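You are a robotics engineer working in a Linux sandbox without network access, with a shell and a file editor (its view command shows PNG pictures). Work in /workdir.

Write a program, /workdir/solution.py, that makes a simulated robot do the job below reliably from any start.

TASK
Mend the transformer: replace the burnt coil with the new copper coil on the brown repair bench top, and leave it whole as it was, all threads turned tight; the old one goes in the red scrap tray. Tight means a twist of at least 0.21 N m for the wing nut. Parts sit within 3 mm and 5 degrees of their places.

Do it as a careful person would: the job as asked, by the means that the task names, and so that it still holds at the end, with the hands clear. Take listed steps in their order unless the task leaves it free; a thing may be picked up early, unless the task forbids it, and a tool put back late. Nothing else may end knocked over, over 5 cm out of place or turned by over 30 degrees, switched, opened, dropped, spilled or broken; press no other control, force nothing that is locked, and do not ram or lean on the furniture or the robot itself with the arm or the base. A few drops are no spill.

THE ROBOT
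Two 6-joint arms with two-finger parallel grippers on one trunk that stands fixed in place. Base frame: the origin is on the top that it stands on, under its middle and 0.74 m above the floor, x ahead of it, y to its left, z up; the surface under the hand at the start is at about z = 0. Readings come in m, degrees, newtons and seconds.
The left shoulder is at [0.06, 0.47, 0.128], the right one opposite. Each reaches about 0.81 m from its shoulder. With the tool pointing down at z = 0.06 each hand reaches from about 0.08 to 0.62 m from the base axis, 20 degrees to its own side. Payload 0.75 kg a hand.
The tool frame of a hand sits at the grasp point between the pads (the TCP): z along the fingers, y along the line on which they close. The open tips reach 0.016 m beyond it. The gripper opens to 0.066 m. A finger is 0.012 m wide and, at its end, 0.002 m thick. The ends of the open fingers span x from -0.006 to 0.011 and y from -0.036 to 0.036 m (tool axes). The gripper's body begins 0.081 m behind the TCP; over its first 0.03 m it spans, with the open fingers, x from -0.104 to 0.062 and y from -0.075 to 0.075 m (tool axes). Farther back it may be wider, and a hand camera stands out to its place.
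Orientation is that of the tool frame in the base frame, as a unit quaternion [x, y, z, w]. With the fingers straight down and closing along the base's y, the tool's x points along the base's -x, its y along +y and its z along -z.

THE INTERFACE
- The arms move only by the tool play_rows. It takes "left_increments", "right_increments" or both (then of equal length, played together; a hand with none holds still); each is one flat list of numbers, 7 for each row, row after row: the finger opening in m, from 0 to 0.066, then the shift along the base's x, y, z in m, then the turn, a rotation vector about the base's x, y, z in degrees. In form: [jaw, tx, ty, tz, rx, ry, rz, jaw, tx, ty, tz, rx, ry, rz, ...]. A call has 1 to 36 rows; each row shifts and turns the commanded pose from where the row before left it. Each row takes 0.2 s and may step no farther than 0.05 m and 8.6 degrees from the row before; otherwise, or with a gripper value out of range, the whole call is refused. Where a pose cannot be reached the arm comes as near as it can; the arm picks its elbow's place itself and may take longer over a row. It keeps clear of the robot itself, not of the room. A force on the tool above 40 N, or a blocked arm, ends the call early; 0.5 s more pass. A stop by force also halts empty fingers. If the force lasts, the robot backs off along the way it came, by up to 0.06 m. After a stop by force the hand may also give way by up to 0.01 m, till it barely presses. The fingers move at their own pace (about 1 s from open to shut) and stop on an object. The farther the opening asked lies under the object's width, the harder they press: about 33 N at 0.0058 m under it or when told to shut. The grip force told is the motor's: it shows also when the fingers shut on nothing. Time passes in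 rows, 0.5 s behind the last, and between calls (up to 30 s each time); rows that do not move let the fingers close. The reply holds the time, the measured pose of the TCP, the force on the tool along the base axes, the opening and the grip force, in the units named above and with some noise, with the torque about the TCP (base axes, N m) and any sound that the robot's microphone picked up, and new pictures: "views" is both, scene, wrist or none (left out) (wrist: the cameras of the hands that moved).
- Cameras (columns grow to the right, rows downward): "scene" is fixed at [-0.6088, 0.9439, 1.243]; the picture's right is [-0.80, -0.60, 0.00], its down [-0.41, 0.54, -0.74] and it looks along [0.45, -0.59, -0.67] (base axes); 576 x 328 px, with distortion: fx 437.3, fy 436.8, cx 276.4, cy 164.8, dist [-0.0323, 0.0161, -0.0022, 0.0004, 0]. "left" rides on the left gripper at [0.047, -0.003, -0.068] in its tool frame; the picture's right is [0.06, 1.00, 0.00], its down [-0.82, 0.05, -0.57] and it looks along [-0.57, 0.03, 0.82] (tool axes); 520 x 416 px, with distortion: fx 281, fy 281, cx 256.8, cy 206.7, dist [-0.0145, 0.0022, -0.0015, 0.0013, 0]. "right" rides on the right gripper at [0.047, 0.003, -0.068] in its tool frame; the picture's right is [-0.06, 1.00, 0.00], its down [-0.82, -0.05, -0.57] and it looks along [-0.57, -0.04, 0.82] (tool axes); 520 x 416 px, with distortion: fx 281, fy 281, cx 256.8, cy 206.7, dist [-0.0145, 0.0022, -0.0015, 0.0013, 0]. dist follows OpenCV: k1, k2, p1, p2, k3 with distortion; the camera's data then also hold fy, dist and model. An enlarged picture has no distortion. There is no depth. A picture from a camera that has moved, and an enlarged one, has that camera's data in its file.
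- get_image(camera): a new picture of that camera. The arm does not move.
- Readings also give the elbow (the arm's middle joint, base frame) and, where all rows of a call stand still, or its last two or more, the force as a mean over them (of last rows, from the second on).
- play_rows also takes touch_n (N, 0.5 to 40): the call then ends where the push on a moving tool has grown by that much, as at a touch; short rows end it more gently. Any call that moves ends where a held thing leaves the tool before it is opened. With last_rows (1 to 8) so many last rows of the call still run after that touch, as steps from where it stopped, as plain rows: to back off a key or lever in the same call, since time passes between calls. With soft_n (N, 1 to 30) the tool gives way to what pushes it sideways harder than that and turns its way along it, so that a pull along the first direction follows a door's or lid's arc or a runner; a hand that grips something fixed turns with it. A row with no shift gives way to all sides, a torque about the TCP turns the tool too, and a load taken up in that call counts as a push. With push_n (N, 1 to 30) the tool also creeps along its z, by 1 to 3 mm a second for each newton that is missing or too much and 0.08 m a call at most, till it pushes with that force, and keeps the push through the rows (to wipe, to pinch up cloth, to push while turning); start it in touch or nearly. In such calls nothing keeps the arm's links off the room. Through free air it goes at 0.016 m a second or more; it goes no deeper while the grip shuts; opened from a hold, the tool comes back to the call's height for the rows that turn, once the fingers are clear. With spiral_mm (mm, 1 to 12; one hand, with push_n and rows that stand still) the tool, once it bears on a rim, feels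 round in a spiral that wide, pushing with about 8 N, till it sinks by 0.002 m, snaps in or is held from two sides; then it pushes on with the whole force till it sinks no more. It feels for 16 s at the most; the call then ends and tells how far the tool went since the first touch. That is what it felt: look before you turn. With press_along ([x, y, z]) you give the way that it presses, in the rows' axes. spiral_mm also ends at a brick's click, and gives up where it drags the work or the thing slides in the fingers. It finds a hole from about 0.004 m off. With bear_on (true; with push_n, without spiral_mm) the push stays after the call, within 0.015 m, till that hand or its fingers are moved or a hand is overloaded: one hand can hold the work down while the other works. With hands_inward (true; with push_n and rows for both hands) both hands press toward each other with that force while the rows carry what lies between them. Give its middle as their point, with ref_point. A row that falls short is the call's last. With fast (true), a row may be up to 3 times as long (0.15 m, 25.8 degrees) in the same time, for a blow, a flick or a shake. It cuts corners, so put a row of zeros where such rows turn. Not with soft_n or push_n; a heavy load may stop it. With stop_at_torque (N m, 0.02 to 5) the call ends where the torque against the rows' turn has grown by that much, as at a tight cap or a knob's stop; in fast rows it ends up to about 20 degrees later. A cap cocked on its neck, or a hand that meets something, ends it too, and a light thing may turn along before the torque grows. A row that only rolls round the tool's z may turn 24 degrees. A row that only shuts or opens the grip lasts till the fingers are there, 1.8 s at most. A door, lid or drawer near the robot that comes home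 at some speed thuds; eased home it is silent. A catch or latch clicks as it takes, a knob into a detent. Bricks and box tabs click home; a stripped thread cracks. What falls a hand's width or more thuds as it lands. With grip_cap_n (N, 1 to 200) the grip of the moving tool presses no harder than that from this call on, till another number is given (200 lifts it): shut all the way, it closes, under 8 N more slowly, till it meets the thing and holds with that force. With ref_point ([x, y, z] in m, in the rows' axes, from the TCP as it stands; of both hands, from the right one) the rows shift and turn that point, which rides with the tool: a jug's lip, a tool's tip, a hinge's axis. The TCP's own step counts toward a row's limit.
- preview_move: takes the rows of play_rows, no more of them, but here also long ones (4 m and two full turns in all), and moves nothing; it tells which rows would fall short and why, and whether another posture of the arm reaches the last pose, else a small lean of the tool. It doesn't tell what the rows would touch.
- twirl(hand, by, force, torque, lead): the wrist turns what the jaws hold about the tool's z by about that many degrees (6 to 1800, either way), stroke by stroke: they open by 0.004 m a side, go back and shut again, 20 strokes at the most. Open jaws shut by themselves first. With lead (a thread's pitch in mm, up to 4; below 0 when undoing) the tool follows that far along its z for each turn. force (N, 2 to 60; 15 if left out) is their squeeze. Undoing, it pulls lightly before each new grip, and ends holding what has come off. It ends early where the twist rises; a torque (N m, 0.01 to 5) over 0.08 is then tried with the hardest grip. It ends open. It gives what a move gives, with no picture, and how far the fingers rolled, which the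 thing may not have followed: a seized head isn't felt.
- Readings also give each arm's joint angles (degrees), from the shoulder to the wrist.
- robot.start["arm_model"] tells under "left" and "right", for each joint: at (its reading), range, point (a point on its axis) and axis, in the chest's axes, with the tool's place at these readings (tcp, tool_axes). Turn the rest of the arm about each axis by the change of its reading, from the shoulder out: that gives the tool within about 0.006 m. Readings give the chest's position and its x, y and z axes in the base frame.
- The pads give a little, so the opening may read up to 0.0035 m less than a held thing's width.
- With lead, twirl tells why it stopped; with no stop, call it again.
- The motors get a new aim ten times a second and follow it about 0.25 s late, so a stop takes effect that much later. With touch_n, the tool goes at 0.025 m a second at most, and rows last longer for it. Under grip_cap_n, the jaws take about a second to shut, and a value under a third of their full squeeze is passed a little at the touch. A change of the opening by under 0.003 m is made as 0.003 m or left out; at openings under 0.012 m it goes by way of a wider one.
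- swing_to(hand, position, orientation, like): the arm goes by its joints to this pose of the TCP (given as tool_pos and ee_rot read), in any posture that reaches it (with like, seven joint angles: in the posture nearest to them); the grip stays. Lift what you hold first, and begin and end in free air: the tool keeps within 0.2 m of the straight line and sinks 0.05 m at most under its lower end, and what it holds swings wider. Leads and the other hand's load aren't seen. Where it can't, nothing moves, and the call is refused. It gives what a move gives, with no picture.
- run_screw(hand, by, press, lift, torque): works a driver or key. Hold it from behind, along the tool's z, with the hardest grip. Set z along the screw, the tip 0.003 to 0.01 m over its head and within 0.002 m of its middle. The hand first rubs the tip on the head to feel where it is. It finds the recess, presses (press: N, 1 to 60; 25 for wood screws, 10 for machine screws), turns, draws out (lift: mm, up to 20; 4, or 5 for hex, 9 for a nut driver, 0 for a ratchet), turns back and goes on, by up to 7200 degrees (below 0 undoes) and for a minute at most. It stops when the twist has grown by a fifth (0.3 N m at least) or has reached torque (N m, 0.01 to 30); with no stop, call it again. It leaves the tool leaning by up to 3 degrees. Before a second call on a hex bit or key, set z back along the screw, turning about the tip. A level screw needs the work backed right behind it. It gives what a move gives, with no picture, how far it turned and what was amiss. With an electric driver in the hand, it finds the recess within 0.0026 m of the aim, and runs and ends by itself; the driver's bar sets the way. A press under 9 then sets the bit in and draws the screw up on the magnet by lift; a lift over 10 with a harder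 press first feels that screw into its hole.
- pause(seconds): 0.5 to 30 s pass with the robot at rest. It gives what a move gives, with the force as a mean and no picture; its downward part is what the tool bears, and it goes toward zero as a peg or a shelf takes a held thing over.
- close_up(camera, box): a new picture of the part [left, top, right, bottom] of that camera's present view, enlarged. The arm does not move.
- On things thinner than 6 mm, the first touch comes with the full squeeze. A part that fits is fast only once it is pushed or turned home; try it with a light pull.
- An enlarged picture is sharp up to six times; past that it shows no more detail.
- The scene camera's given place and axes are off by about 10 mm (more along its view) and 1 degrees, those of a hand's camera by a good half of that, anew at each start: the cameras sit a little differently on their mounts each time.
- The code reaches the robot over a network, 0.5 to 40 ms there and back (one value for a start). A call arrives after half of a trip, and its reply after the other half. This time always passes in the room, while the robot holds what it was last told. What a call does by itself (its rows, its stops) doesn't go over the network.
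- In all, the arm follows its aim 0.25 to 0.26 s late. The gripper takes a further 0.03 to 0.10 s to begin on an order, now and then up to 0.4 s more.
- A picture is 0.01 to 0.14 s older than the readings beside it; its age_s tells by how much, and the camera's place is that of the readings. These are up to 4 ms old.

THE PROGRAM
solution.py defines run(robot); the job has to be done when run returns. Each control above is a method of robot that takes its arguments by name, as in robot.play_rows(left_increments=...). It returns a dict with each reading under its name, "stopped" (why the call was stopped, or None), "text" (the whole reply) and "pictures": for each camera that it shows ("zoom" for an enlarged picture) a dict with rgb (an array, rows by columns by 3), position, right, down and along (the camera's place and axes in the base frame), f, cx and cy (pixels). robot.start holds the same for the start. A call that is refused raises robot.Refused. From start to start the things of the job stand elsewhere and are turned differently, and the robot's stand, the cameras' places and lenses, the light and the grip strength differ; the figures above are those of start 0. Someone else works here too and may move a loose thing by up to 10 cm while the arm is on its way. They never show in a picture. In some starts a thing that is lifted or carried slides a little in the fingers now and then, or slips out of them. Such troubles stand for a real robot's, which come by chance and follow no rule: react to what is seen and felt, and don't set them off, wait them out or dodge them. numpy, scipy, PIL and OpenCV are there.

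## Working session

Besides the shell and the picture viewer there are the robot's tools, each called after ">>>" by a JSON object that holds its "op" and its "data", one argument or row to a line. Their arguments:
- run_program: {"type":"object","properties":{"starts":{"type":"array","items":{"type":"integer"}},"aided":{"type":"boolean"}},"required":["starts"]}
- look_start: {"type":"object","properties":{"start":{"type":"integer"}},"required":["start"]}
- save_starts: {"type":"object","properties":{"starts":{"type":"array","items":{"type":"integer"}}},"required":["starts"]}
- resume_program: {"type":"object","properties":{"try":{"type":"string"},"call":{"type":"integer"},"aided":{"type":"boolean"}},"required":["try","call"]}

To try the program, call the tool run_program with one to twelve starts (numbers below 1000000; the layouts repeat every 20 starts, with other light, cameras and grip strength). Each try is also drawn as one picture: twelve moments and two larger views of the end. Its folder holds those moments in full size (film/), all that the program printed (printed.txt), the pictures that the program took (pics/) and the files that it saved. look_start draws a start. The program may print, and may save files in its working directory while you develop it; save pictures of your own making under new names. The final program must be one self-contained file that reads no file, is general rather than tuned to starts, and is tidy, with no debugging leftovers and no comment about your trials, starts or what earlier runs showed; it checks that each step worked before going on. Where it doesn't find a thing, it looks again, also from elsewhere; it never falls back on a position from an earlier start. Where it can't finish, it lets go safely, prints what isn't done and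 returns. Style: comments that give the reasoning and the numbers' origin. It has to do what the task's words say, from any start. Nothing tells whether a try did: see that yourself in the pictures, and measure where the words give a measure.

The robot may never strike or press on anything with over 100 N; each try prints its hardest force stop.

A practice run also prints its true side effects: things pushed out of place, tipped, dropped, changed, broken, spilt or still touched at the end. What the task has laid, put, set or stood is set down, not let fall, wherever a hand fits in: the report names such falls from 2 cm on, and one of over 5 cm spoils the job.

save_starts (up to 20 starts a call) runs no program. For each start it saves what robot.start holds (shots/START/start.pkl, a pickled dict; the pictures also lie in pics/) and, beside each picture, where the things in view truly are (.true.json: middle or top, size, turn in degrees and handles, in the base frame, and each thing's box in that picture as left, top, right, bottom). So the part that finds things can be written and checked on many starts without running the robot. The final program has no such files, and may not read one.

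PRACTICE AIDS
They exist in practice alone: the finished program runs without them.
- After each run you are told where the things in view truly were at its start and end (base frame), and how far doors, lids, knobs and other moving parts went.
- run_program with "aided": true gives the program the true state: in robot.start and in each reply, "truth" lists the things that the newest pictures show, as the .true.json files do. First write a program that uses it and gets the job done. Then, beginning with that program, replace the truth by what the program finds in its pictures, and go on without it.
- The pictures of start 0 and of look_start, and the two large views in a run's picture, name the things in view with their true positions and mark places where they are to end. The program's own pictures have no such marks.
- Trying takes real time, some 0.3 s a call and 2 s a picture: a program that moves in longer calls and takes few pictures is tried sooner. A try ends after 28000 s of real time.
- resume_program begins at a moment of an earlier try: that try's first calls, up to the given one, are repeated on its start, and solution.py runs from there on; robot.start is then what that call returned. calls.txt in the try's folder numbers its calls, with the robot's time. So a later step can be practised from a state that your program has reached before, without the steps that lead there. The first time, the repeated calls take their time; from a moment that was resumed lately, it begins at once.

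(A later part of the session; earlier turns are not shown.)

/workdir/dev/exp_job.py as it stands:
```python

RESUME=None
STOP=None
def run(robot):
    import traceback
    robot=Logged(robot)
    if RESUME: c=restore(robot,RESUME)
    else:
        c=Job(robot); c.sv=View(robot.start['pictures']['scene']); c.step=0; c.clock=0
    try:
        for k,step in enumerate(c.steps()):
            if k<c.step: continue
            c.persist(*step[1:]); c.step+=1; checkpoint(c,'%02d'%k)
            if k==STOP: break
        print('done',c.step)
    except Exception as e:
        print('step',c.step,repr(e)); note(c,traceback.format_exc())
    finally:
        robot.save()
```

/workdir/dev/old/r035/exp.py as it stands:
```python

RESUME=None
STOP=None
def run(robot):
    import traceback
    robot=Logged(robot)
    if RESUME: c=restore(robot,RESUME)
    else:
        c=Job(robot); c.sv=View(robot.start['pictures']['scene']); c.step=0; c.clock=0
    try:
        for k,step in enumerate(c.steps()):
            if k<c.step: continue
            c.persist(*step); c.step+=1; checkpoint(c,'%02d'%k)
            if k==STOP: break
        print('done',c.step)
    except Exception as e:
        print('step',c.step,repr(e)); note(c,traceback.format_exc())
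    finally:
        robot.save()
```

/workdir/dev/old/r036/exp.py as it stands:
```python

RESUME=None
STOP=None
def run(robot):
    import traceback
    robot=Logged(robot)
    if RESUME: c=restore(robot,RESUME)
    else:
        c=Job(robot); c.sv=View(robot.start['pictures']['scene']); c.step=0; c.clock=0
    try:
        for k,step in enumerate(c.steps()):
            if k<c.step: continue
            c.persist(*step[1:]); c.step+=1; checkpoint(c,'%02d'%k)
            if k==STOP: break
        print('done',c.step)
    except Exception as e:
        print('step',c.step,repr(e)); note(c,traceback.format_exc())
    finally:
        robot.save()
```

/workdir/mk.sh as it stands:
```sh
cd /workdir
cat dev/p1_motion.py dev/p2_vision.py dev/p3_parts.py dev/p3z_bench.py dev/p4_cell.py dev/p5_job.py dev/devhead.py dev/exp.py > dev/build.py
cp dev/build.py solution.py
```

View /workdir/runs/039_start21/film.png

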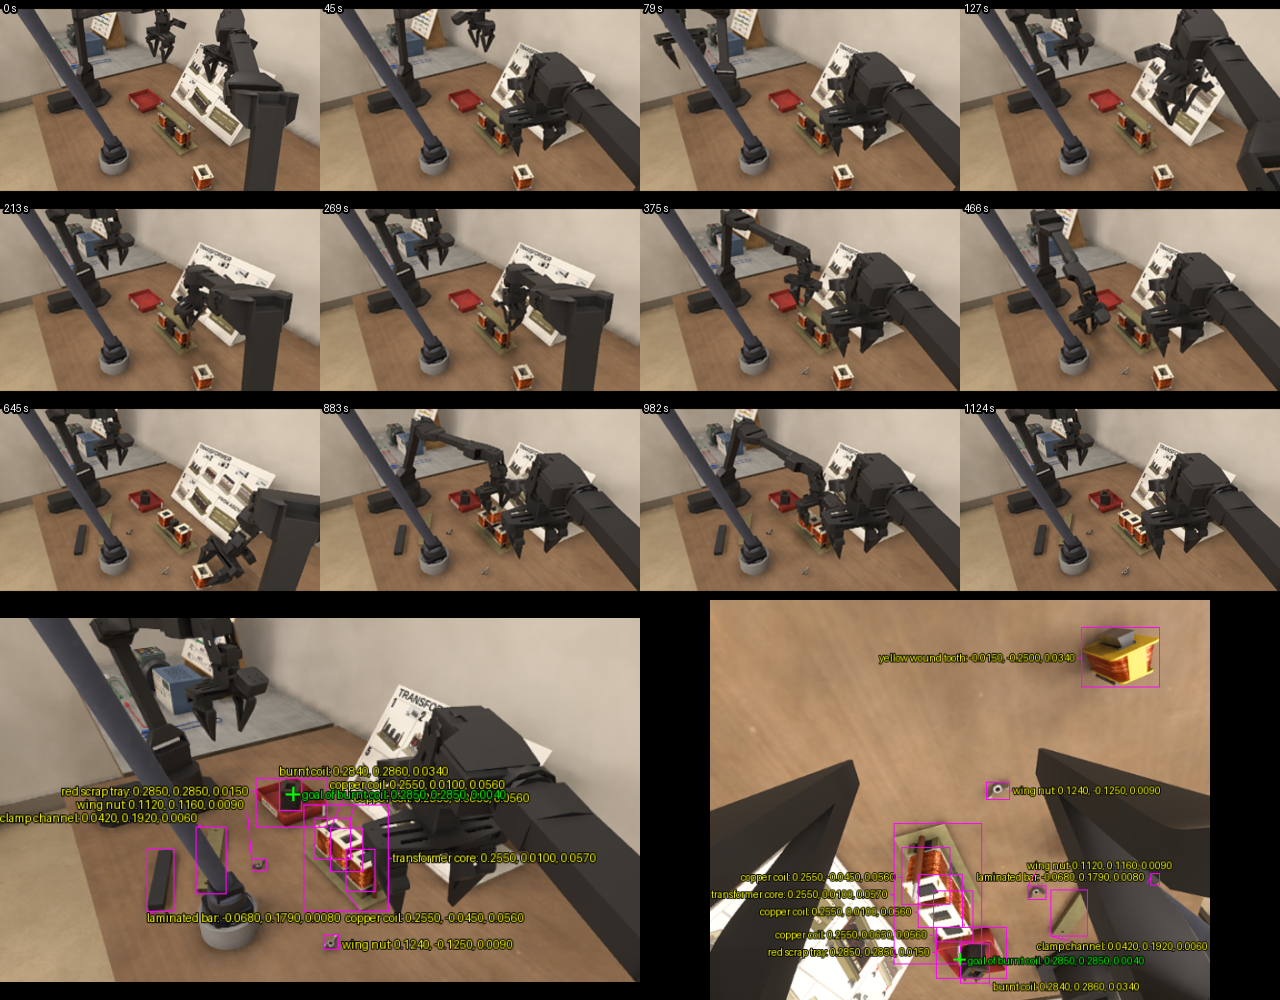

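View /workdir/runs/039_start34/film.png

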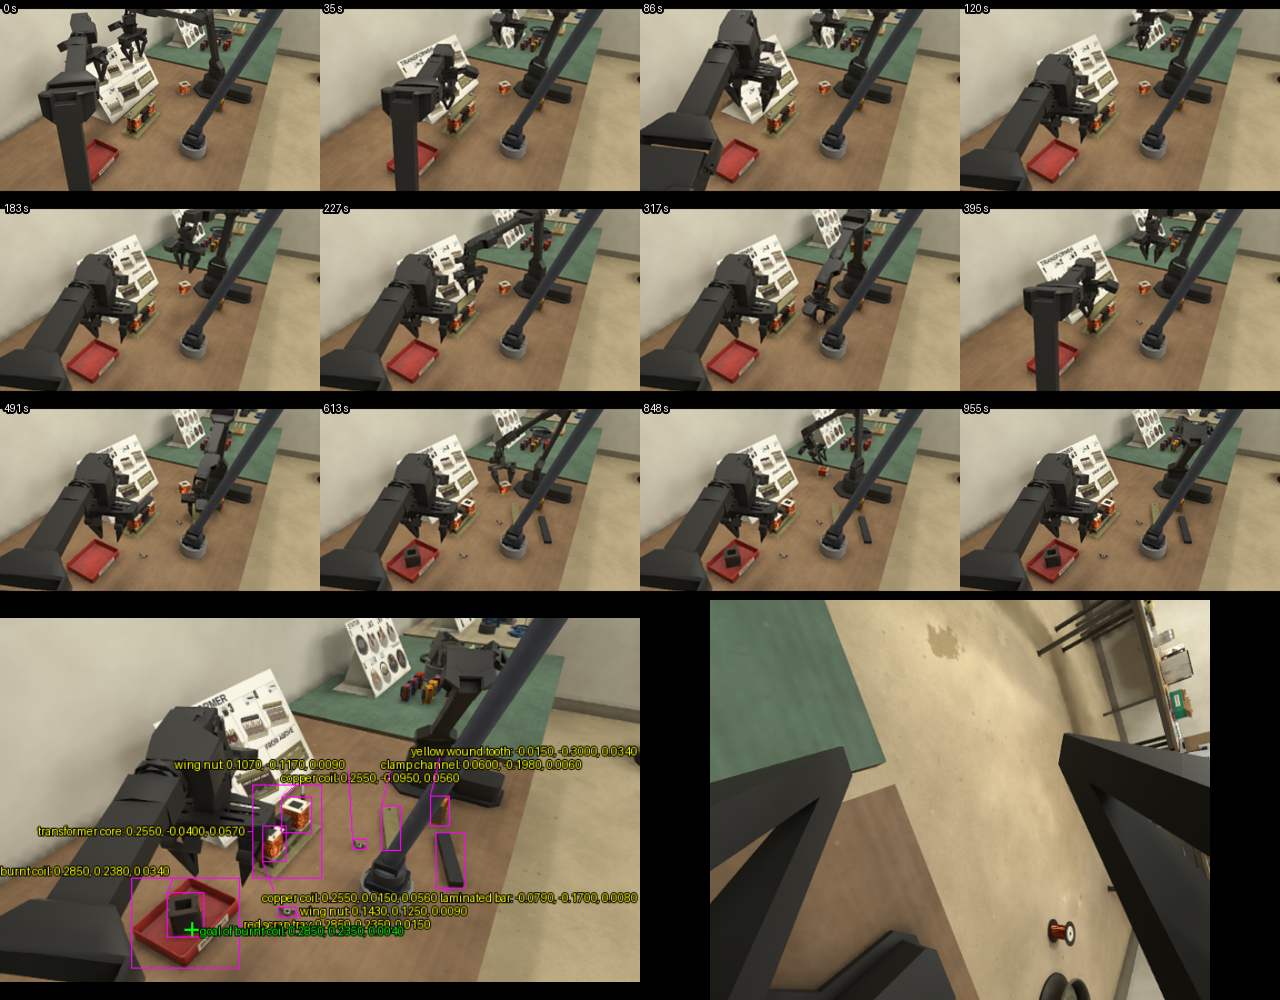

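```bash
cd /workdir; ls runs/039_start21 | head; ls runs/039_start21/pics | wc -l; sed -n '440,470p' runs/039_start21/calls.txt | cut -c1-200
```

```text
calls.txt
film
film.png
pics
printed.txt
solution.py
568
440 703.7 s play_rows
441 704.4 s play_rows
442 705.5 s play_rows
443 707.8 s play_rows
444 707.9 s get_image
445 707.9 s close_up
446 709.4 s preview_move
447 713.2 s play_rows
448 713.2 s get_image
449 713.2 s close_up
450 715.5 s play_rows
451 715.5 s get_image
452 715.6 s close_up
453 717.8 s play_rows
454 718.9 s play_rows
455 721.0 s play_rows
456 721.0 s get_image
457 721.1 s close_up
458 726.0 s play_rows
459 726.0 s get_image
460 726.0 s close_up
461 728.2 s play_rows
462 729.5 s play_rows
463 730.9 s play_rows
464 732.2 s play_rows
465 733.5 s play_rows
466 734.9 s play_rows
467 736.2 s play_rows
468 737.5 s play_rows
469 738.8 s play_rows
470 740.2 s play_rows
```

```bash
cd /workdir; cat > /tmp/mont.py <<'E'
import sys,glob,cv2,numpy as np,os
d=sys.argv[1]; a,b,st=map(int,sys.argv[2].split(':')); pat=sys.argv[3] if len(sys.argv)>3 else ''
fs=sorted(f for f in glob.glob('runs/%s/pics/*.png'%d)+glob.glob('runs/%s/pics/*.jpg'%d) if a<=int(os.path.basename(f).split('_')[0])<b and pat in os.path.basename(f))[::st]
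ims=[]
for f in fs[:20]:
    im=cv2.resize(cv2.imread(f),(312,250)); cv2.putText(im,os.path.basename(f),(3,14),0,0.5,(0,255,255),1); ims.append(im)
while len(ims)%5: ims.append(np.zeros_like(ims[0]))
cv2.imwrite('/tmp/m.png',np.vstack([np.hstack(ims[i:i+5]) for i in range(0,len(ims),5)])); print(len(fs))
E
ls runs/039_start21/pics | tail -5; ls runs/039_start34/pics | tail -3; grep -n "preview_move" runs/039_start21/calls.txt | awk '{print $1,$2}' | tr '\n' ';'; echo; grep -n "preview_move" runs/039_start34/calls.txt | awk '{print $1,$2}' | tr '\n' ';' | cut -c1-900
```

```text
824_zoom.png
831_left.json
831_left.png
832_zoom.json
832_zoom.png
653_right.png
656_right.json
656_right.png
284:284 472.8;314:314 513.2;344:344 555.7;374:374 601.2;391:391 637.2;419:419 674.4;446:446 709.4;489:489 767.2;527:527 815.2;600:600 904.2;630:630 939.2;659:659 973.3;687:687 1006.0;719:719 1044.0;749:749 1079.2;
277:277 462.4;306:306 498.2;336:336 544.5;367:367 589.9;368:368 589.9;369:369 589.9;370:370 589.9;371:371 589.9;372:372 589.9;373:373 589.9;374:374 590.0;375:375 590.0;376:376 590.0;377:377 590.0;378:378 590.0;379:379 590.0;380:380 590.0;381:381 590.0;382:382 590.0;383:383 590.1;420:420 644.0;505:505 769.6;550:550 842.1;610:610 942.6;611:611 942.6;612:612 942.6;613:613 942.6;614:614 942.7;615:615 942.7;616:616 942.7;617:617 942.7;618:618 942.7;619:619 942.8;620:620 942.8;621:621 942.8;622:622 942.8;623:623 942.8;624:624 942.9;625:625 942.9;626:626 942.9;627:627 942.9;628:628 942.9;629:629 942.9;630:630 943.0;631:631 943.0;632:632 943.0;633:633 943.0;634:634 943.1;635:635 943.1;636:636 943.1;637:637 943.1;638:638 943.1;639:639 943.2;640:640 943.2;641:641 943.2;642:642 943.3;643:643 943.3;644:644 943.3;645:645 943.4;646:646 943.4;647:647 943.4;
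```

```bash
cd /workdir; ls runs/039_start21/pics | grep png | awk -F_ '$1>400 && $1<640' | tr '\n' ' ' | cut -c1-1500; python3 /tmp/mont.py 039_start21 405:560:2 right
```

```text
401_left.png 402_zoom.png 409_left.png 410_zoom.png 412_left.png 416_right.png 417_zoom.png 419_right.png 420_zoom.png 427_right.png 429_right.png 431_right.png 434_right.png 435_zoom.png 437_right.png 438_zoom.png 443_right.png 444_zoom.png 447_right.png 448_zoom.png 450_right.png 451_zoom.png 459_right.png 460_zoom.png 464_right.png 465_zoom.png 467_right.png 468_zoom.png 472_right.png 473_zoom.png 475_right.png 476_zoom.png 478_right.png 479_zoom.png 487_right.png 488_zoom.png 491_right.png 492_zoom.png 494_right.png 495_zoom.png 500_right.png 501_zoom.png 503_right.png 504_zoom.png 522_right.png 523_zoom.png 531_right.png 532_zoom.png 536_left.png 537_zoom.png 540_left.png 541_zoom.png 546_left.png 547_zoom.png 549_left.png 550_zoom.png 563_left.png 564_zoom.png 571_left.png 572_zoom.png 575_left.png 576_zoom.png 579_left.png 580_zoom.png 589_left.png 590_zoom.png 593_left.png 594_zoom.png 601_left.png 602_zoom.png 619_left.png 620_zoom.png 638_left.png 639_zoom.png 
12
```

View /tmp/m.png

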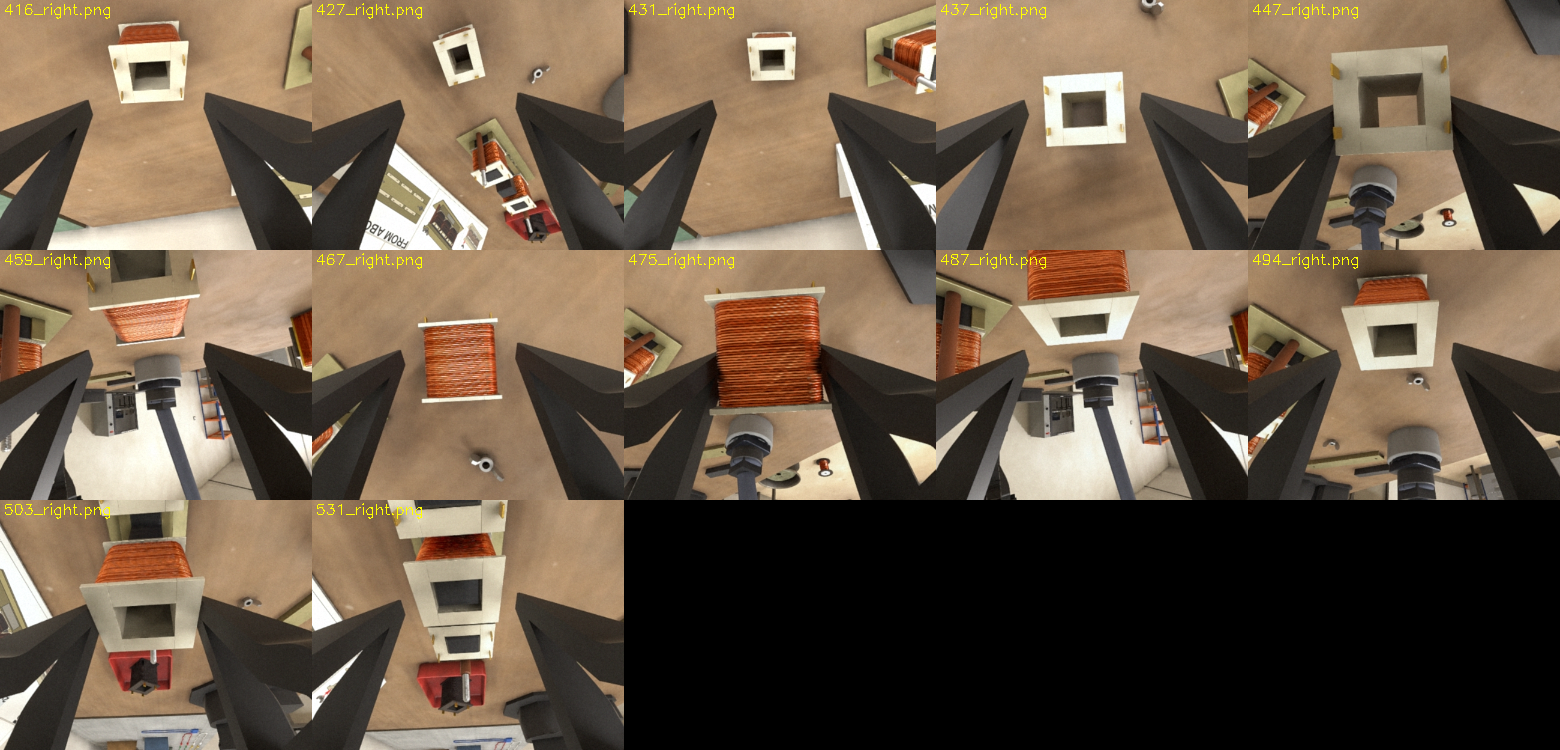

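```bash
cd /workdir; python3 /tmp/mont.py 039_start34 380:660:2 right
```

```text
14
```

View /tmp/m.png

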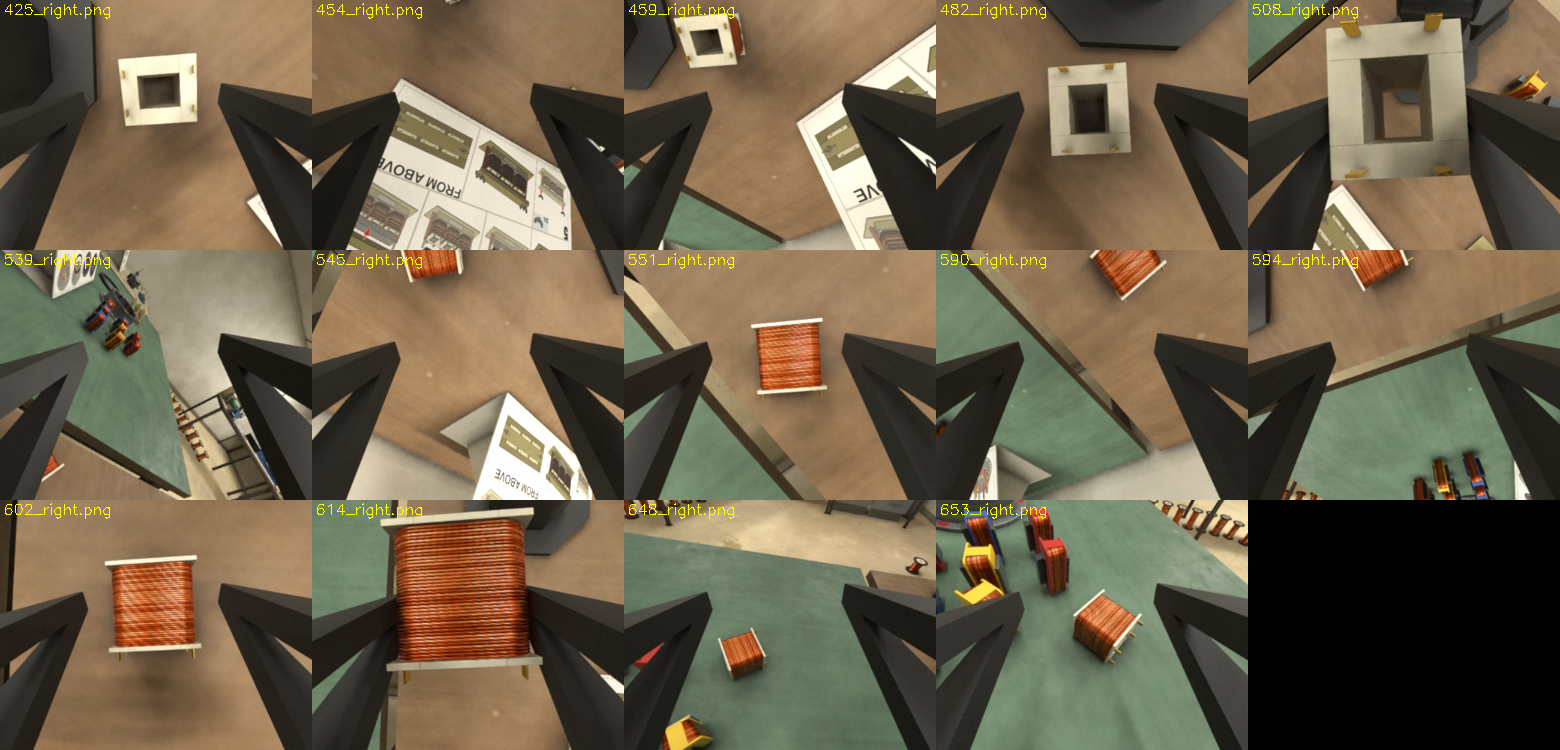

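```bash
cd /workdir; cp dev/exp.py dev/exp_drop.py; sed 's/^STOP=None/STOP=7/' dev/exp_job.py > dev/exp.py; sh mk.sh; cat dev/lg.py | head -30
```

```text
import pickle,sys,re,numpy as np
np.set_printoptions(precision=1,suppress=True,linewidth=200)
d=sys.argv[1]; L=pickle.load(open('/workdir/runs/%s/log.pkl'%d,'rb'))
ks=[]
for a in sys.argv[2:]:
    ks+=list(range(*map(int,a.split(':')))) if ':' in a else [int(a)]
for k in ks:
    n,kw,r=L[k]
    if n=='preview_move': print(k,n,len(list(kw.values())[0])//7,r['text'][:230]); continue
    if n not in('play_rows','swing_to'): continue
    s=kw.get('hand') or [x for x in kw if 'incr' in x][0].split('_')[0]
    m=re.search(r'hand out of reach.*?\((.*)\)',r.get('text',''))
    print(k,n[:5],s[0],len(kw.get(s+'_increments',[]))//7,'%.0f'%r['clock'],np.array(r[s+'_tool_pos'])*1000,np.array(r[s+'_joint angles'])[[0,1,3,4,5,6]],np.array(r[s+'_wrist_force']).round(),(r['stopped'] or '')[:70],m.group(1)[:90] if m else '')
```

>>> {"op": "run_program", "data": {
  "starts": [34]
}}

```text
start 34: the program ran to its end; ended at 792 s after 566 calls; force stops 0; side effects: none; picture: runs/040_start34/film.png
truly, at the start (base frame, m): copper coil middle [0.255, 0.015, 0.056], turned -90.0 degrees; copper coil middle [0.195, -0.374, 0.03], turned -38.0 degrees; copper coil middle [0.255, -0.095, 0.056], turned -90.0 degrees; laminated bar middle [0.255, -0.04, 0.088], turned -90.0 degrees; clamp channel middle [0.255, -0.04, 0.093], turned -90.0 degrees; wing nut middle [0.255, 0.046, 0.107], turned -90.0 degrees; wing nut middle [0.255, -0.126, 0.107], turned -90.0 degrees; burnt coil middle [0.255, -0.04, 0.056], turned -90.0 degrees; red scrap tray top [0.285, 0.235, 0.004], turned -90.0 degrees; leaflet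 middle [0.454, -0.175, 0.133], turned -90.0 degrees; transformer core middle [0.255, -0.04, 0.057], turned -90.0 degrees; red scrap tray middle [0.285, 0.235, 0.015], turned -90.0 degrees
truly, at the end (base frame, m): copper coil middle [0.255, 0.015, 0.056], turned -90.0 degrees; copper coil middle [0.342, -0.495, 0.03], turned 149.0 degrees; copper coil middle [0.255, -0.095, 0.056], turned -90.0 degrees; laminated bar middle [0.221, -0.243, 0.008], turned -150.0 degrees; clamp channel middle [0.041, -0.2, 0.006], turned -61.0 degrees; wing nut middle [0.147, 0.106, 0.009], turned -167.0 degrees; wing nut middle [0.107, -0.118, 0.009], turned -6.0 degrees; burnt coil middle [0.287, 0.235, 0.034], turned -46.0 degrees; red scrap tray top [0.285, 0.235, 0.004], turned -90.0 degrees; red scrap tray middle [0.285, 0.235, 0.015], turned -90.0 degrees; leaflet middle [0.454, -0.175, 0.133], turned -90.0 degrees; transformer core middle [0.255, -0.04, 0.057], turned -90.0 degrees; yellow wound tooth middle [-0.015, -0.3, 0.034], turned -84.0 degrees
step 7 Failed('no hand can get at the new coil')
```

```bash
cd /workdir; awk '/checkpoint 06/{f=1} f' runs/040_start34/notes.txt | grep -v "spot\|dip" | awk '!/plan/ || ++n%6==1' | cut -c1-190 | head -70
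```

```text
[371 596] == checkpoint 06 call 371
[371 596]  fly left top 0.240 cost 0.0
[372 600] plan new coil 1.3 right  twist -73 tilt 0 lean 0 across 180 others [210.9, 1.3, 157.6, 16.8]
[378 600] plan new coil 2.1 right  twist 103 tilt 5 lean 5 across -0 others [210.9, 1.3, 157.6, 16.8]
[384 600] plan new coil 5.2 right  twist 106 tilt 20 lean 20 across -0 others [210.9, 1.3, 157.6, 16.8]
[389 600]  fly right top 0.255 cost 0.0
[393 609]    see new coil 0.24 n812 (1) [12.79  2.91 -4.68 -2.59  4.53  1.28]
[393 609] MISHAP Missing install ['new coil']
[393 609]  fly right top 0.210 cost 0.0
[395 615]  fly right top 0.211 cost 0.0
[397 619]  fly right top 0.210 cost 0.0
[399 626] LOCATED new coil False [ 237.31 -330.     53.26   59.03  169.65   -0.83] was [ 190.04 -374.82    0.      0.      0.    141.49]
[400 626]  fly right top 0.179 cost 0.0
[403 633]    see new coil 0.91 n342 (1) [ 0.03  2.87 -0.39  0.25 -0.07  0.06]
[406 635]    see new coil 0.74 n872 (1) [ 0.24  0.12 -0.5   0.07 -0.3   0.14]
[408 638] gripped new coil 0 0.0517 29.1 [-0.57  0.29 -0.56  0.34  0.31 -0.07]
[409 641] lifted None [ 0.99  0.91 32.09  0.34 -0.1   0.03] F [ 1.8  2.  -2.9]
[411 641]    load 0.72 n1351 [-0.49  0.32  0.15  0.03  0.36 -0.17] in hand [  0.65  -0.   -38.09   0.14 145.16  -0.32]
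[411 641] MISHAP Crooked install ['']
[411 641] parking new coil 2.0 [ 339.96 -474.89    0.     -0.     -0.   -100.63]
[411 641]  fly right top 0.320 cost 0.1
[415 651]    load 0.72 n1355 [-0.06  0.01  0.02  0.08  0.29  0.01] in hand [  0.65  -0.   -38.07   0.11 145.13  -0.38]
[415 651]    free? 0 17 30
[415 651]  fly right top 0.169 cost 0.0
[418 654]    load 0.83 n1355 [-0.03  0.03  0.01  0.08  0.11  0.16] in hand [  0.64  -0.01 -38.08   0.03 145.08  -0.26]
[428 667]    see new coil 0.80 n967 (1) [-0.26 -0.87  4.93 -6.05 -3.26 -0.2 ]
[428 667] plan new coil 24.0 right MAKESHIFT twist 78 tilt 16 lean 105 across 180 others [1459.2, 1251.9, 406.1, 24.0]
[429 667]  fly right top 0.225 cost 0.0
[433 680]    see new coil 0.91 n913 (1) [ 0.02 -1.26  1.64 -1.25  0.19 -0.29]
[436 682]    see new coil 0.87 n1183 (1) [ 0.48  0.17  0.01 -0.01  0.07  0.03]
[440 688] gripped new coil 2 0.0517 29.4 [-0.05  0.26  0.32 -0.5  -0.17  0.04]
[441 690] lifted None [ 2.14 -0.25 31.16 -0.15 -0.45  0.06] F [ 4.  -0.5 -2.9]
[443 690]    load 0.74 n1348 [ 0.06  0.25 -0.    0.12  0.15  0.  ] in hand [ -17.66    0.04  -25.69   -0.15 -104.46   -0.12]
[443 690] MISHAP Crooked install ['']
[443 690] parking new coil 0.8 [ 143.96  -38.08    0.     -0.     -0.   -175.83]
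[443 690]  fly right top 0.322 cost 0.2
[447 700]    load 0.77 n1350 [-0.02 -0.   -0.06  0.23  0.27 -0.02] in hand [ -17.71    0.05  -25.74   -0.19 -104.71   -0.22]
[447 700]    free? 0 12 30
[447 700]  fly right top 0.171 cost 0.0
[450 703]    load 0.78 n1349 [-0.03 -0.04  0.08  0.23 -0.24 -0.01] in hand [ -17.65    0.08  -25.65   -0.2  -104.45   -0.14]
[458 713]    see new coil 0.84 n1170 (1) [ 0.5  -0.19 -0.76  0.9  -0.7  -0.14]
[459 713]  fly right top 0.165 cost 0.0
[463 724]    see new coil 0.93 n658 (1) [-0.07 -0.56 -0.92  0.17  0.04  0.11]
[469 730]    see new coil 0.81 n1260 (1) [-0.28 -0.26 -0.01 -0.01  0.21  0.13]
[487 755] gripped new coil -1 0.0517 29.7 [-0.88  0.7   3.28  0.77 -0.31 -0.14]
[488 758] lifted None [ 1.97 -0.63 31.19 -0.07 -0.06 -0.03] F [ -4.4 -10.1  -4.3]
[490 758]    load 0.66 n1699 [-0.1   0.04  0.25 -0.73 -0.05  0.12] in hand [ 12.39   0.2  -23.51  -0.49  60.39   0.6 ]
[490 758] MISHAP Crooked install ['']
[490 758] parking new coil 1.2 [ 338.93 -494.4     0.      0.      0.    -30.7 ]
[490 758]  fly right top 0.355 cost 0.0
[494 774]    load 0.70 n1694 [-0.06 -0.04  0.01  0.67 -0.34 -0.28] in hand [ 12.39   0.22 -23.53  -0.55  60.34   0.64]
[494 774]    free? 0 11 30
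[494 774]  fly right top 0.169 cost 0.0
[497 778]    load 0.68 n1695 [-0.07 -0.03 -0.03  0.29 -0.16 -0.67] in hand [ 12.45   0.21 -23.52  -0.5   60.34   0.6 ]
[506 790]    see new coil 0.79 n1474 (1) [ 9.29 -5.77  3.91 -3.39 -5.54  0.13]
[510 790] plan new coil 1.4 right  twist -25 tilt 10 lean 10 across -0 others [468.0, 0.0, 361.4, 15.6]
[516 790] plan new coil 4.7 right  twist 154 tilt 5 lean 5 across 180 others [468.0, 0.0, 361.4, 15.6]
[522 790] plan new coil 8.2 right  twist 154 tilt 20 lean 20 across 180 others [468.0, 0.0, 361.4, 15.6]
[528 790] plan new coil 15.7 right MAKESHIFT twist 64 tilt 10 lean 10 across 90 others [468.0, 0.0, 361.4, 15.6]
[534 790] plan new coil 16.0 right MAKESHIFT twist 64 tilt 20 lean 20 across 90 others [468.0, 0.0, 361.4, 15.6]
[540 790] plan new coil 16.4 right MAKESHIFT twist 65 tilt 30 lean 30 across 90 others [468.0, 0.0, 361.4, 15.6]
[546 790] plan new coil 16.6 right MAKESHIFT twist -116 tilt 10 lean 10 across -90 others [468.0, 0.0, 361.4, 15.6]
[552 790] plan new coil 16.8 right MAKESHIFT twist -116 tilt 20 lean 20 across -90 others [468.0, 0.0, 361.4, 15.6]
[558 790] plan new coil 17.3 right MAKESHIFT twist 65 tilt 45 lean 45 across 90 others [468.0, 0.0, 361.4, 15.6]
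[564 790] plan new coil 19.9 right MAKESHIFT twist -26 tilt 30 lean 30 across -0 others [468.0, 0.0, 361.4, 15.6]
[566 790] Traceback (most recent call last):
  File "solution.py", line 2025, in run
    c.persist(*step[1:]); c.step+=1; checkpoint(c,'%02d'%k)
    ~~~~~~~~~^^^^^^^^^^^
  File "solution.py", line 1914, in persist
```

```bash
cd /workdir; cat dev/t8.py; cat dev/c5.py | head -30; cat dev/ed.py; for s in 14 1 2 5 8 10; do echo == $s; grep -h "DROP\|RECOVERED\|FAILED\|LOCATED" runs/038_start$s/notes.txt | cut -c1-210; done
```

```text
import sys,runpy; sys.path.insert(0,"/workdir")
g=runpy.run_path('/workdir/dev/build.py'); globals().update({k:v for k,v in g.items() if not k.startswith('__')})
from mont import mont
def load(f):
    u=g['_U'](open(f,'rb')); vs,items,h=u.load(); out=[]
    for jpg,f_,c,T,sol,brown in vs:
        v=View(dict(rgb=cv2.imdecode(jpg,1),f=f_,cx=c[0],cy=c[1],position=T[:3,3],right=T[:3,0],down=T[:3,1],along=T[:3,2])); v.cover.solids=sol; v.brown=brown; out.append(v)
    its=[]
    for s,T in items:
        if isinstance(s,tuple):
            legs,parts=s; s=Shape().add(CORE)
            for x in (-55,0,55)*legs: s.add(LEG,at(x))
            for sh,F in parts: s.add(sh,F)
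        its.append((s,T))
    return out,its,h
if __name__=='__main__':
    ims=[]; k=float(os.environ.get('K',1))
    for f in sys.argv[1:]:
        vs,its,h=load(f)
        for v in vs:
            im=draw(v,[] if os.environ.get('RAW') else its,k*520/v.size[0]); cv2.putText(im,f.split('/')[-1][:-4],(3,12),0,0.4,(0,255,255),1); ims.append(im)
    mont(ims,'/tmp/m.png',int(os.environ.get('C',2)))
import sys,glob; sys.path.insert(0,'/workdir/dev')
exec(open('/workdir/dev/t8.py').read().split("if __name__")[0])
for f in sys.argv[1:]:
    vs,its,h=load(f)
    s,T=its[-1] if 'load' in f else its[0]
    if len(s.edges) not in (len(CHANNEL.edges),len(BAR.edges)): continue
    part=Part('x',BAR if len(s.edges)==len(BAR.edges) else CHANNEL,None,(200,35,11))
    out=[];t0=time.time()
    for d in (0,-40,-15,15,40):
        spread=np.r_[7 * MM, 7 * MM, 4 * MM, 1.2 * DEG, 1.2 * DEG, 6 * DEG] if 'see' in f else np.r_[2*MM,2*MM,2*MM,1*DEG,1*DEG,1*DEG]
        fit=part.fit(vs,T@at(d),spread)
        out.append('%.2f %5.1f'%(fit.match,(inv(T)@fit.T)[0,3]/MM))
    print(f[-24:],len(s.edges),' | '.join(out),'%.1fs'%(time.time()-t0),flush=True)
P={k:'/workdir/dev/'+v for k,v in dict(p1='p1_motion.py',p2='p2_vision.py',p3='p3_parts.py',pz='p3z_bench.py',p4='p4_cell.py',p5='p5_job.py').items()}
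def sub(k,a,b,n=1):
    s=open(P[k]).read(); assert s.count(a)==n,(k,a,s.count(a))
    open(P[k],'w').write(s.replace(a,b))
def between(k,a,b,new):
    s=open(P[k]).read(); i=s.index(a); j=s.index(b,i) if b else len(s)
    open(P[k],'w').write(s[:i]+new+s[j:])
== 14
[129 245] DROP copper coil [ 107.71 -137.78  120.79] -> [([255.0, 15.0, 56.0], -90.0, 0), ([226.0, -179.0, 26.0], 62.0, 90), ([255.0, -95.0, 56.0], -90.0, 0), ([255.0, 15.0, 56.0], -90.0, 0), ([226.0, -179.0, 2
[135 259] LOCATED new coil False [ 199.28 -164.6    26.62  -53.17   88.97  -89.61] was [ 107.71 -137.78  120.79  -19.04  -33.53  -94.28]
[198 349] LOCATED new coil False [ 219.15 -179.28   43.7   -89.62  149.81    2.82] was [ 196.42 -164.14   26.08  -53.57   89.46  -89.29]
[256 465] LOCATED new coil False [ 119.88 -135.58   61.07  118.3   134.66    0.37] was [ 105.84 -130.59   24.83   58.31   66.46   76.65]
[378 549] FAILED no hand can get at the new coil
== 1
[88 208] DROP copper coil [138.97 -89.89 121.9 ] -> [([255.0, 65.0, 56.0], -90.0, 0), ([128.0, -145.0, 23.0], -128.0, 90), ([255.0, -45.0, 56.0], -90.0, 0), ([255.0, 65.0, 56.0], -90.0, 0), ([128.0, -145.0, 23.
[94 222] LOCATED new coil False [ 152.97 -163.42   23.6   -33.92  -84.93  -34.34] was [ 138.97  -89.89  121.9   -24.1    13.16 -124.32]
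[185 269] FAILED no hand can get at the new coil
[318 446] DROP wing nut [ 312.84 -150.64  118.17] -> [([331.0, -199.0, 7.0], 139.0, 90), ([331.0, -199.0, 7.0], 139.0, 90)]
[327 460] LOCATED right wing nut False [ 332.08 -202.6     6.28 -100.39  -48.36  -98.11] was [ 312.84 -150.64  118.17   -0.05    0.03   50.95]
[394 556] LOCATED right wing nut False [ 275.43 -194.73    5.11 -123.06    7.18 -121.7 ] was [ 275.21 -195.13    5.99 -121.29   15.79 -113.99]
[432 619] LOCATED right wing nut False [ 275.37 -194.86    5.76 -124.4     5.28 -121.71] was [ 274.89 -194.93    6.41 -118.4    17.01 -116.15]
[473 680] LOCATED right wing nut False [ 275.39 -194.61    5.2  -123.06    7.42 -121.4 ] was [ 275.68 -195.16    7.13 -121.25   15.2  -114.87]
[511 743] LOCATED right wing nut False [ 275.14 -195.66   10.09 -124.86    5.13 -125.2 ] was [ 275.34 -194.8     6.27 -118.39   17.13 -116.19]
[561 806] LOCATED right wing nut False [ 275.6  -195.35    9.03 -133.31   -3.06 -120.57] was [ 275.47 -194.82    6.7  -117.18   19.15 -114.42]
[615 877] LOCATED right wing nut False [ 275.62 -194.99    7.21 -130.6    -0.17 -120.48] was [ 275.47 -194.5     6.42 -118.49   17.43 -116.34]
[667 951] LOCATED right wing nut False [ 275.48 -194.55    5.12 -127.98    1.26 -124.15] was [ 274.93 -194.71    6.97 -126.07    2.48 -121.96]
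[720 1036] LOCATED right wing nut False [ 275.34 -194.83    5.5  -128.79    0.14 -123.77] was [ 275.16 -194.47    6.51 -118.48   17.13 -116.31]
[773 1121] LOCATED right wing nut False [ 274.68 -191.28    4.08 -118.78   10.87 -117.71] was [ 274.8  -194.81    6.38 -118.44   17.25 -116.35]
[817 1185] FAILED too many mishaps
== 2
[87 204] DROP copper coil [  20.78 -157.66  122.2 ] -> [([49.0, -87.0, 30.0], 10.0, 0), ([155.0, -95.0, 56.0], -90.0, 0), ([49.0, -87.0, 30.0], 10.0, 0), ([155.0, -95.0, 56.0], -90.0, 0)]
[93 218] LOCATED new coil False [  51.41  -90.66   -1.01    0.07    0.13 -170.32] was [  20.78 -157.66  122.2     6.66  -13.42  123.39]
[105 234] RECOVERED
[110 244] DROP copper coil [   7.56 -171.21  118.52] -> [([15.0, -134.0, 30.0], 96.0, 0), ([155.0, -95.0, 56.0], -90.0, 0), ([15.0, -134.0, 30.0], 96.0, 0), ([155.0, -95.0, 56.0], -90.0, 0)]
[116 258] LOCATED new coil False [  16.96 -137.2    51.88  132.82 -121.27    1.04] was [   7.56 -171.21  118.52  -18.27   15.94  -55.47]
[165 343] LOCATED new coil False [  16.52 -136.72   52.4   132.75 -121.23    1.37] was [  16.73 -136.14   50.74  132.59 -121.02    0.26]
[263 489] LOCATED new coil False [  59.24 -175.77   25.57  -55.28  -88.35   88.3 ] was [   8.72 -176.41   27.41   60.99   80.22   79.59]
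[376 564] FAILED no hand can get at the new coil
[659 954] LOCATED right wing nut True [ 157.34 -128.18  103.24   -0.8     0.39  162.73] was [ 160.15 -127.29  141.47    2.07    2.36  161.74]
[718 1043] DROP wing nut [ 170.58 -223.82  118.95] -> [([166.0, -224.0, 9.0], -33.0, 0), ([166.0, -224.0, 9.0], -33.0, 0)]
[727 1056] LOCATED right wing nut False [ 170.33 -223.62   -4.33   -0.47   -0.11   56.66] was [ 170.58 -223.82  118.95    0.09    0.5    58.83]
[741 1075] RECOVERED
[746 1082] DROP wing nut [ 213.39 -248.07  117.73] -> [([211.0, -249.0, 9.0], -31.0, 0), ([211.0, -249.0, 9.0], -31.0, 0)]
[755 1096] LOCATED right wing nut False [ 215.48 -248.88   -4.42    0.83   -1.21   58.69] was [ 213.39 -248.07  117.73   -0.13    0.68   59.32]
[768 1114] RECOVERED
[773 1121] DROP wing nut [ 170.5  -244.15  117.48] -> [([167.0, -245.0, 9.0], -31.0, 0), ([167.0, -245.0, 9.0], -31.0, 0)]
[782 1135] LOCATED right wing nut False [ 171.32 -244.24   -4.46   -0.4     0.13   58.48] was [ 170.5  -244.15  117.48    0.18    0.64   59.1 ]
[797 1155] RECOVERED
[802 1161] DROP wing nut [ 183.22 -236.29  118.19] -> [([180.0, -237.0, 9.0], -32.0, 0), ([180.0, -237.0, 9.0], -32.0, 0)]
[811 1174] LOCATED right wing nut False [ 185.34 -236.69   -3.39    1.     -1.53   58.06] was [ 183.22 -236.29  118.19    0.01   -0.05   59.01]
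[825 1194] RECOVERED
== 5
[96 234] DROP copper coil [ 124.6  -127.79  124.75] -> [([64.0, -45.0, 26.0], -30.0, 90), ([205.0, -45.0, 56.0], -90.0, 0), ([64.0, -45.0, 26.0], -30.0, 90), ([205.0, -45.0, 56.0], -90.0, 0)]
[102 248] LOCATED new coil False [ 41.16 -70.16  26.39 -87.91  23.28 -23.23] was [ 124.6  -127.79  124.75   32.03    1.76  -94.57]
[163 270] FAILED no hand can get at the new coil
[286 426] DROP wing nut [  72.77 -148.12  119.56] -> [([79.0, -151.0, 9.0], -7.0, 0), ([79.0, -151.0, 9.0], -7.0, 0)]
[295 440] LOCATED right wing nut False [  73.97 -149.47   -3.65    0.19   -0.23   82.84] was [  72.77 -148.12  119.56   -0.02   -0.05   82.72]
[317 479] LOCATED right wing nut False [ 47.89 -97.26  -5.39   4.17   1.25  87.8 ] was [  73.97 -149.47   -3.65    0.19   -0.23   82.84]
[331 498] RECOVERED
[336 505] DROP wing nut [ 117.07 -147.87  119.53] -> [([124.0, -151.0, 9.0], -8.0, 0), ([124.0, -151.0, 9.0], -8.0, 0)]
[345 518] LOCATED right wing nut False [ 115.43 -148.06   -4.59    5.06    0.38   82.25] was [ 117.07 -147.87  119.53    0.15    0.27   82.72]
[357 538] RECOVERED
[362 544] DROP wing nut [ 112.37 -106.63  120.47] -> [([120.0, -109.0, 9.0], -8.0, 0), ([120.0, -109.0, 9.0], -8.0, 0)]
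[371 558] LOCATED right wing nut False [ 111.24 -106.82   -3.96    4.59    0.29   82.68] was [ 112.37 -106.63  120.47   -0.06    0.2    82.95]
[385 580] RECOVERED
[390 586] DROP wing nut [  71.24 -180.81  118.8 ] -> [([77.0, -183.0, 9.0], -6.0, 0), ([77.0, -183.0, 9.0], -6.0, 0)]
[399 599] LOCATED right wing nut False [  68.79 -181.42   -4.51    4.07    1.65   83.77] was [  71.24 -180.81  118.8    -0.27    0.14   82.72]
[412 616] RECOVERED
== 8
[88 216] DROP copper coil [  53.81 -152.5   123.26] -> [([97.0, -96.0, 29.0], -174.0, 91), ([156.0, -95.0, 56.0], -90.0, 0), ([97.0, -96.0, 29.0], -174.0, 91), ([156.0, -95.0, 56.0], -90.0, 0)]
[94 231] LOCATED new coil False [ 103.33 -124.55   30.25  -90.21  -10.26   -2.82] was [  53.81 -152.5   123.26    9.9   -16.76   94.03]
[133 322] LOCATED new coil False [ 102.14 -124.33   29.25  -90.44   -9.35   -2.28] was [ 104.92 -126.05   30.01  -89.95  -10.57   -2.11]
[180 403] LOCATED new coil False [  99.65 -124.56   29.07  -90.39   -8.55   -2.25] was [ 102.57 -124.21   29.54  -90.58   -9.38   -2.49]
[220 487] LOCATED new coil False [  99.3  -124.17   29.    -90.4    -8.8    -2.24] was [  99.79 -123.62   28.64  -89.77   -8.47   -2.43]
[256 582] LOCATED new coil False [  96.21 -124.9    28.8   -89.88   -7.87   -2.67] was [ 100.82 -124.98   29.85  -90.05   -9.17   -2.26]
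[291 664] LOCATED new coil False [  92.71 -124.91   28.04  -89.96   -6.05   -1.2 ] was [  96.82 -124.02   27.96  -89.32   -8.14   -3.06]
[325 746] LOCATED new coil False [  92.8  -125.39   28.26  -89.95   -6.07   -1.03] was [  94.78 -124.23   28.08  -89.82   -7.24   -2.96]
[363 831] LOCATED new coil False [  93.22 -125.53   28.27  -89.93   -5.97   -0.34] was [  94.98 -124.58   28.19  -89.84   -7.31   -2.83]
[402 930] LOCATED new coil False [ 92.3  -95.98  50.14 175.86   3.92   7.85] was [  95.98 -126.95   29.18  -89.59   -7.92   -2.63]
[488 1090] FAILED too many mishaps
[629 1298] DROP wing nut [-204.93 -153.65  118.44] -> [([-192.0, -144.0, 5.0], -29.0, 118), ([-192.0, -144.0, 5.0], -29.0, 118)]
[638 1316] LOCATED right wing nut False [-194.28 -146.49    2.54 -109.89  -64.59  -75.48] was [-204.93 -153.65  118.44   -0.2    -0.12   26.93]
[694 1404] LOCATED right wing nut False [-182.42 -182.91    1.37   24.66  -94.41   22.57] was [-180.08 -180.21    5.08   25.43  -87.21   20.55]
[708 1437] LOCATED right wing nut False [-182.17 -182.64    1.52   25.54  -95.25   21.79] was [-182.42 -182.91    1.37   24.66  -94.41   22.57]
[798 1568] LOCATED right wing nut False [-199.56 -175.92    5.99   37.15 -111.45   20.28] was [-187.5  -178.88    4.78   32.62  -83.84    5.69]
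[891 1705] LOCATED right wing nut False [ 470.69 -262.23    8.3   -52.55 -107.97  -33.41] was [ 472.54 -263.25    8.3   -53.6   -94.46  -32.07]
[935 1773] LOCATED right wing nut False [ 473.21 -267.49    9.25  -17.73  -94.95  -47.38] was [ 472.25 -262.56    9.84  -57.05  -97.77  -28.3 ]
[1005 1922] LOCATED right wing nut False [ 389.38 -131.89    6.33    2.58  -13.12  176.85] was [  78.2  -172.17  210.23   18.77  -93.45  -10.28]
[1024 1957] FAILED too many mishaps
== 10
[87 196] DROP copper coil [  50.11 -166.51  121.96] -> [([53.0, -81.0, 23.0], 68.0, 90), ([155.0, -95.0, 56.0], -90.0, 0), ([53.0, -81.0, 23.0], 68.0, 90), ([155.0, -95.0, 56.0], -90.0, 0)]
[93 212] LOCATED new coil False [  27.95  -96.14   22.44 -107.35  -33.01 -106.91] was [  50.11 -166.51  121.96   -4.07  -23.54   44.27]
[154 237] FAILED no hand can get at the new coil
[279 398] DROP wing nut [  44.72 -212.86  119.28] -> [([48.0, -216.0, 9.0], 5.0, 0), ([48.0, -216.0, 9.0], 5.0, 0)]
[288 411] LOCATED right wing nut False [  45.79 -212.5   -11.31    0.05   -0.81   93.65] was [  44.72 -212.86  119.28   -0.13    0.18   94.91]
[300 431] RECOVERED
[305 438] DROP wing nut [  17.62 -191.18  119.42] -> [([-47.0, -197.0, 9.0], -4.0, 0), ([-47.0, -197.0, 9.0], -4.0, 0)]
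[323 468] LOCATED right wing nut False [ -57.82 -192.19  -22.01    4.71    4.38   85.28] was [  17.62 -191.18  119.42   -0.16   -0.03   94.79]
[337 486] RECOVERED
[342 492] DROP wing nut [  43.87 -189.89  119.42] -> [([47.0, -194.0, 9.0], 5.0, 0), ([47.0, -194.0, 9.0], 5.0, 0)]
[351 505] LOCATED right wing nut False [  43.48 -189.84   -3.69    0.06    0.55   94.26] was [  43.87 -189.89  119.42   -0.19   -0.1    95.26]
[364 523] RECOVERED
[369 529] DROP wing nut [   6.69 -208.97  119.32] -> [([12.0, -214.0, 9.0], 5.0, 0), ([12.0, -214.0, 9.0], 5.0, 0)]
[378 543] LOCATED right wing nut False [  11.66 -209.6   -18.72   -2.01   -4.29   93.55] was [   6.69 -208.97  119.32   -0.28   -0.11   94.92]
[390 558] RECOVERED
```

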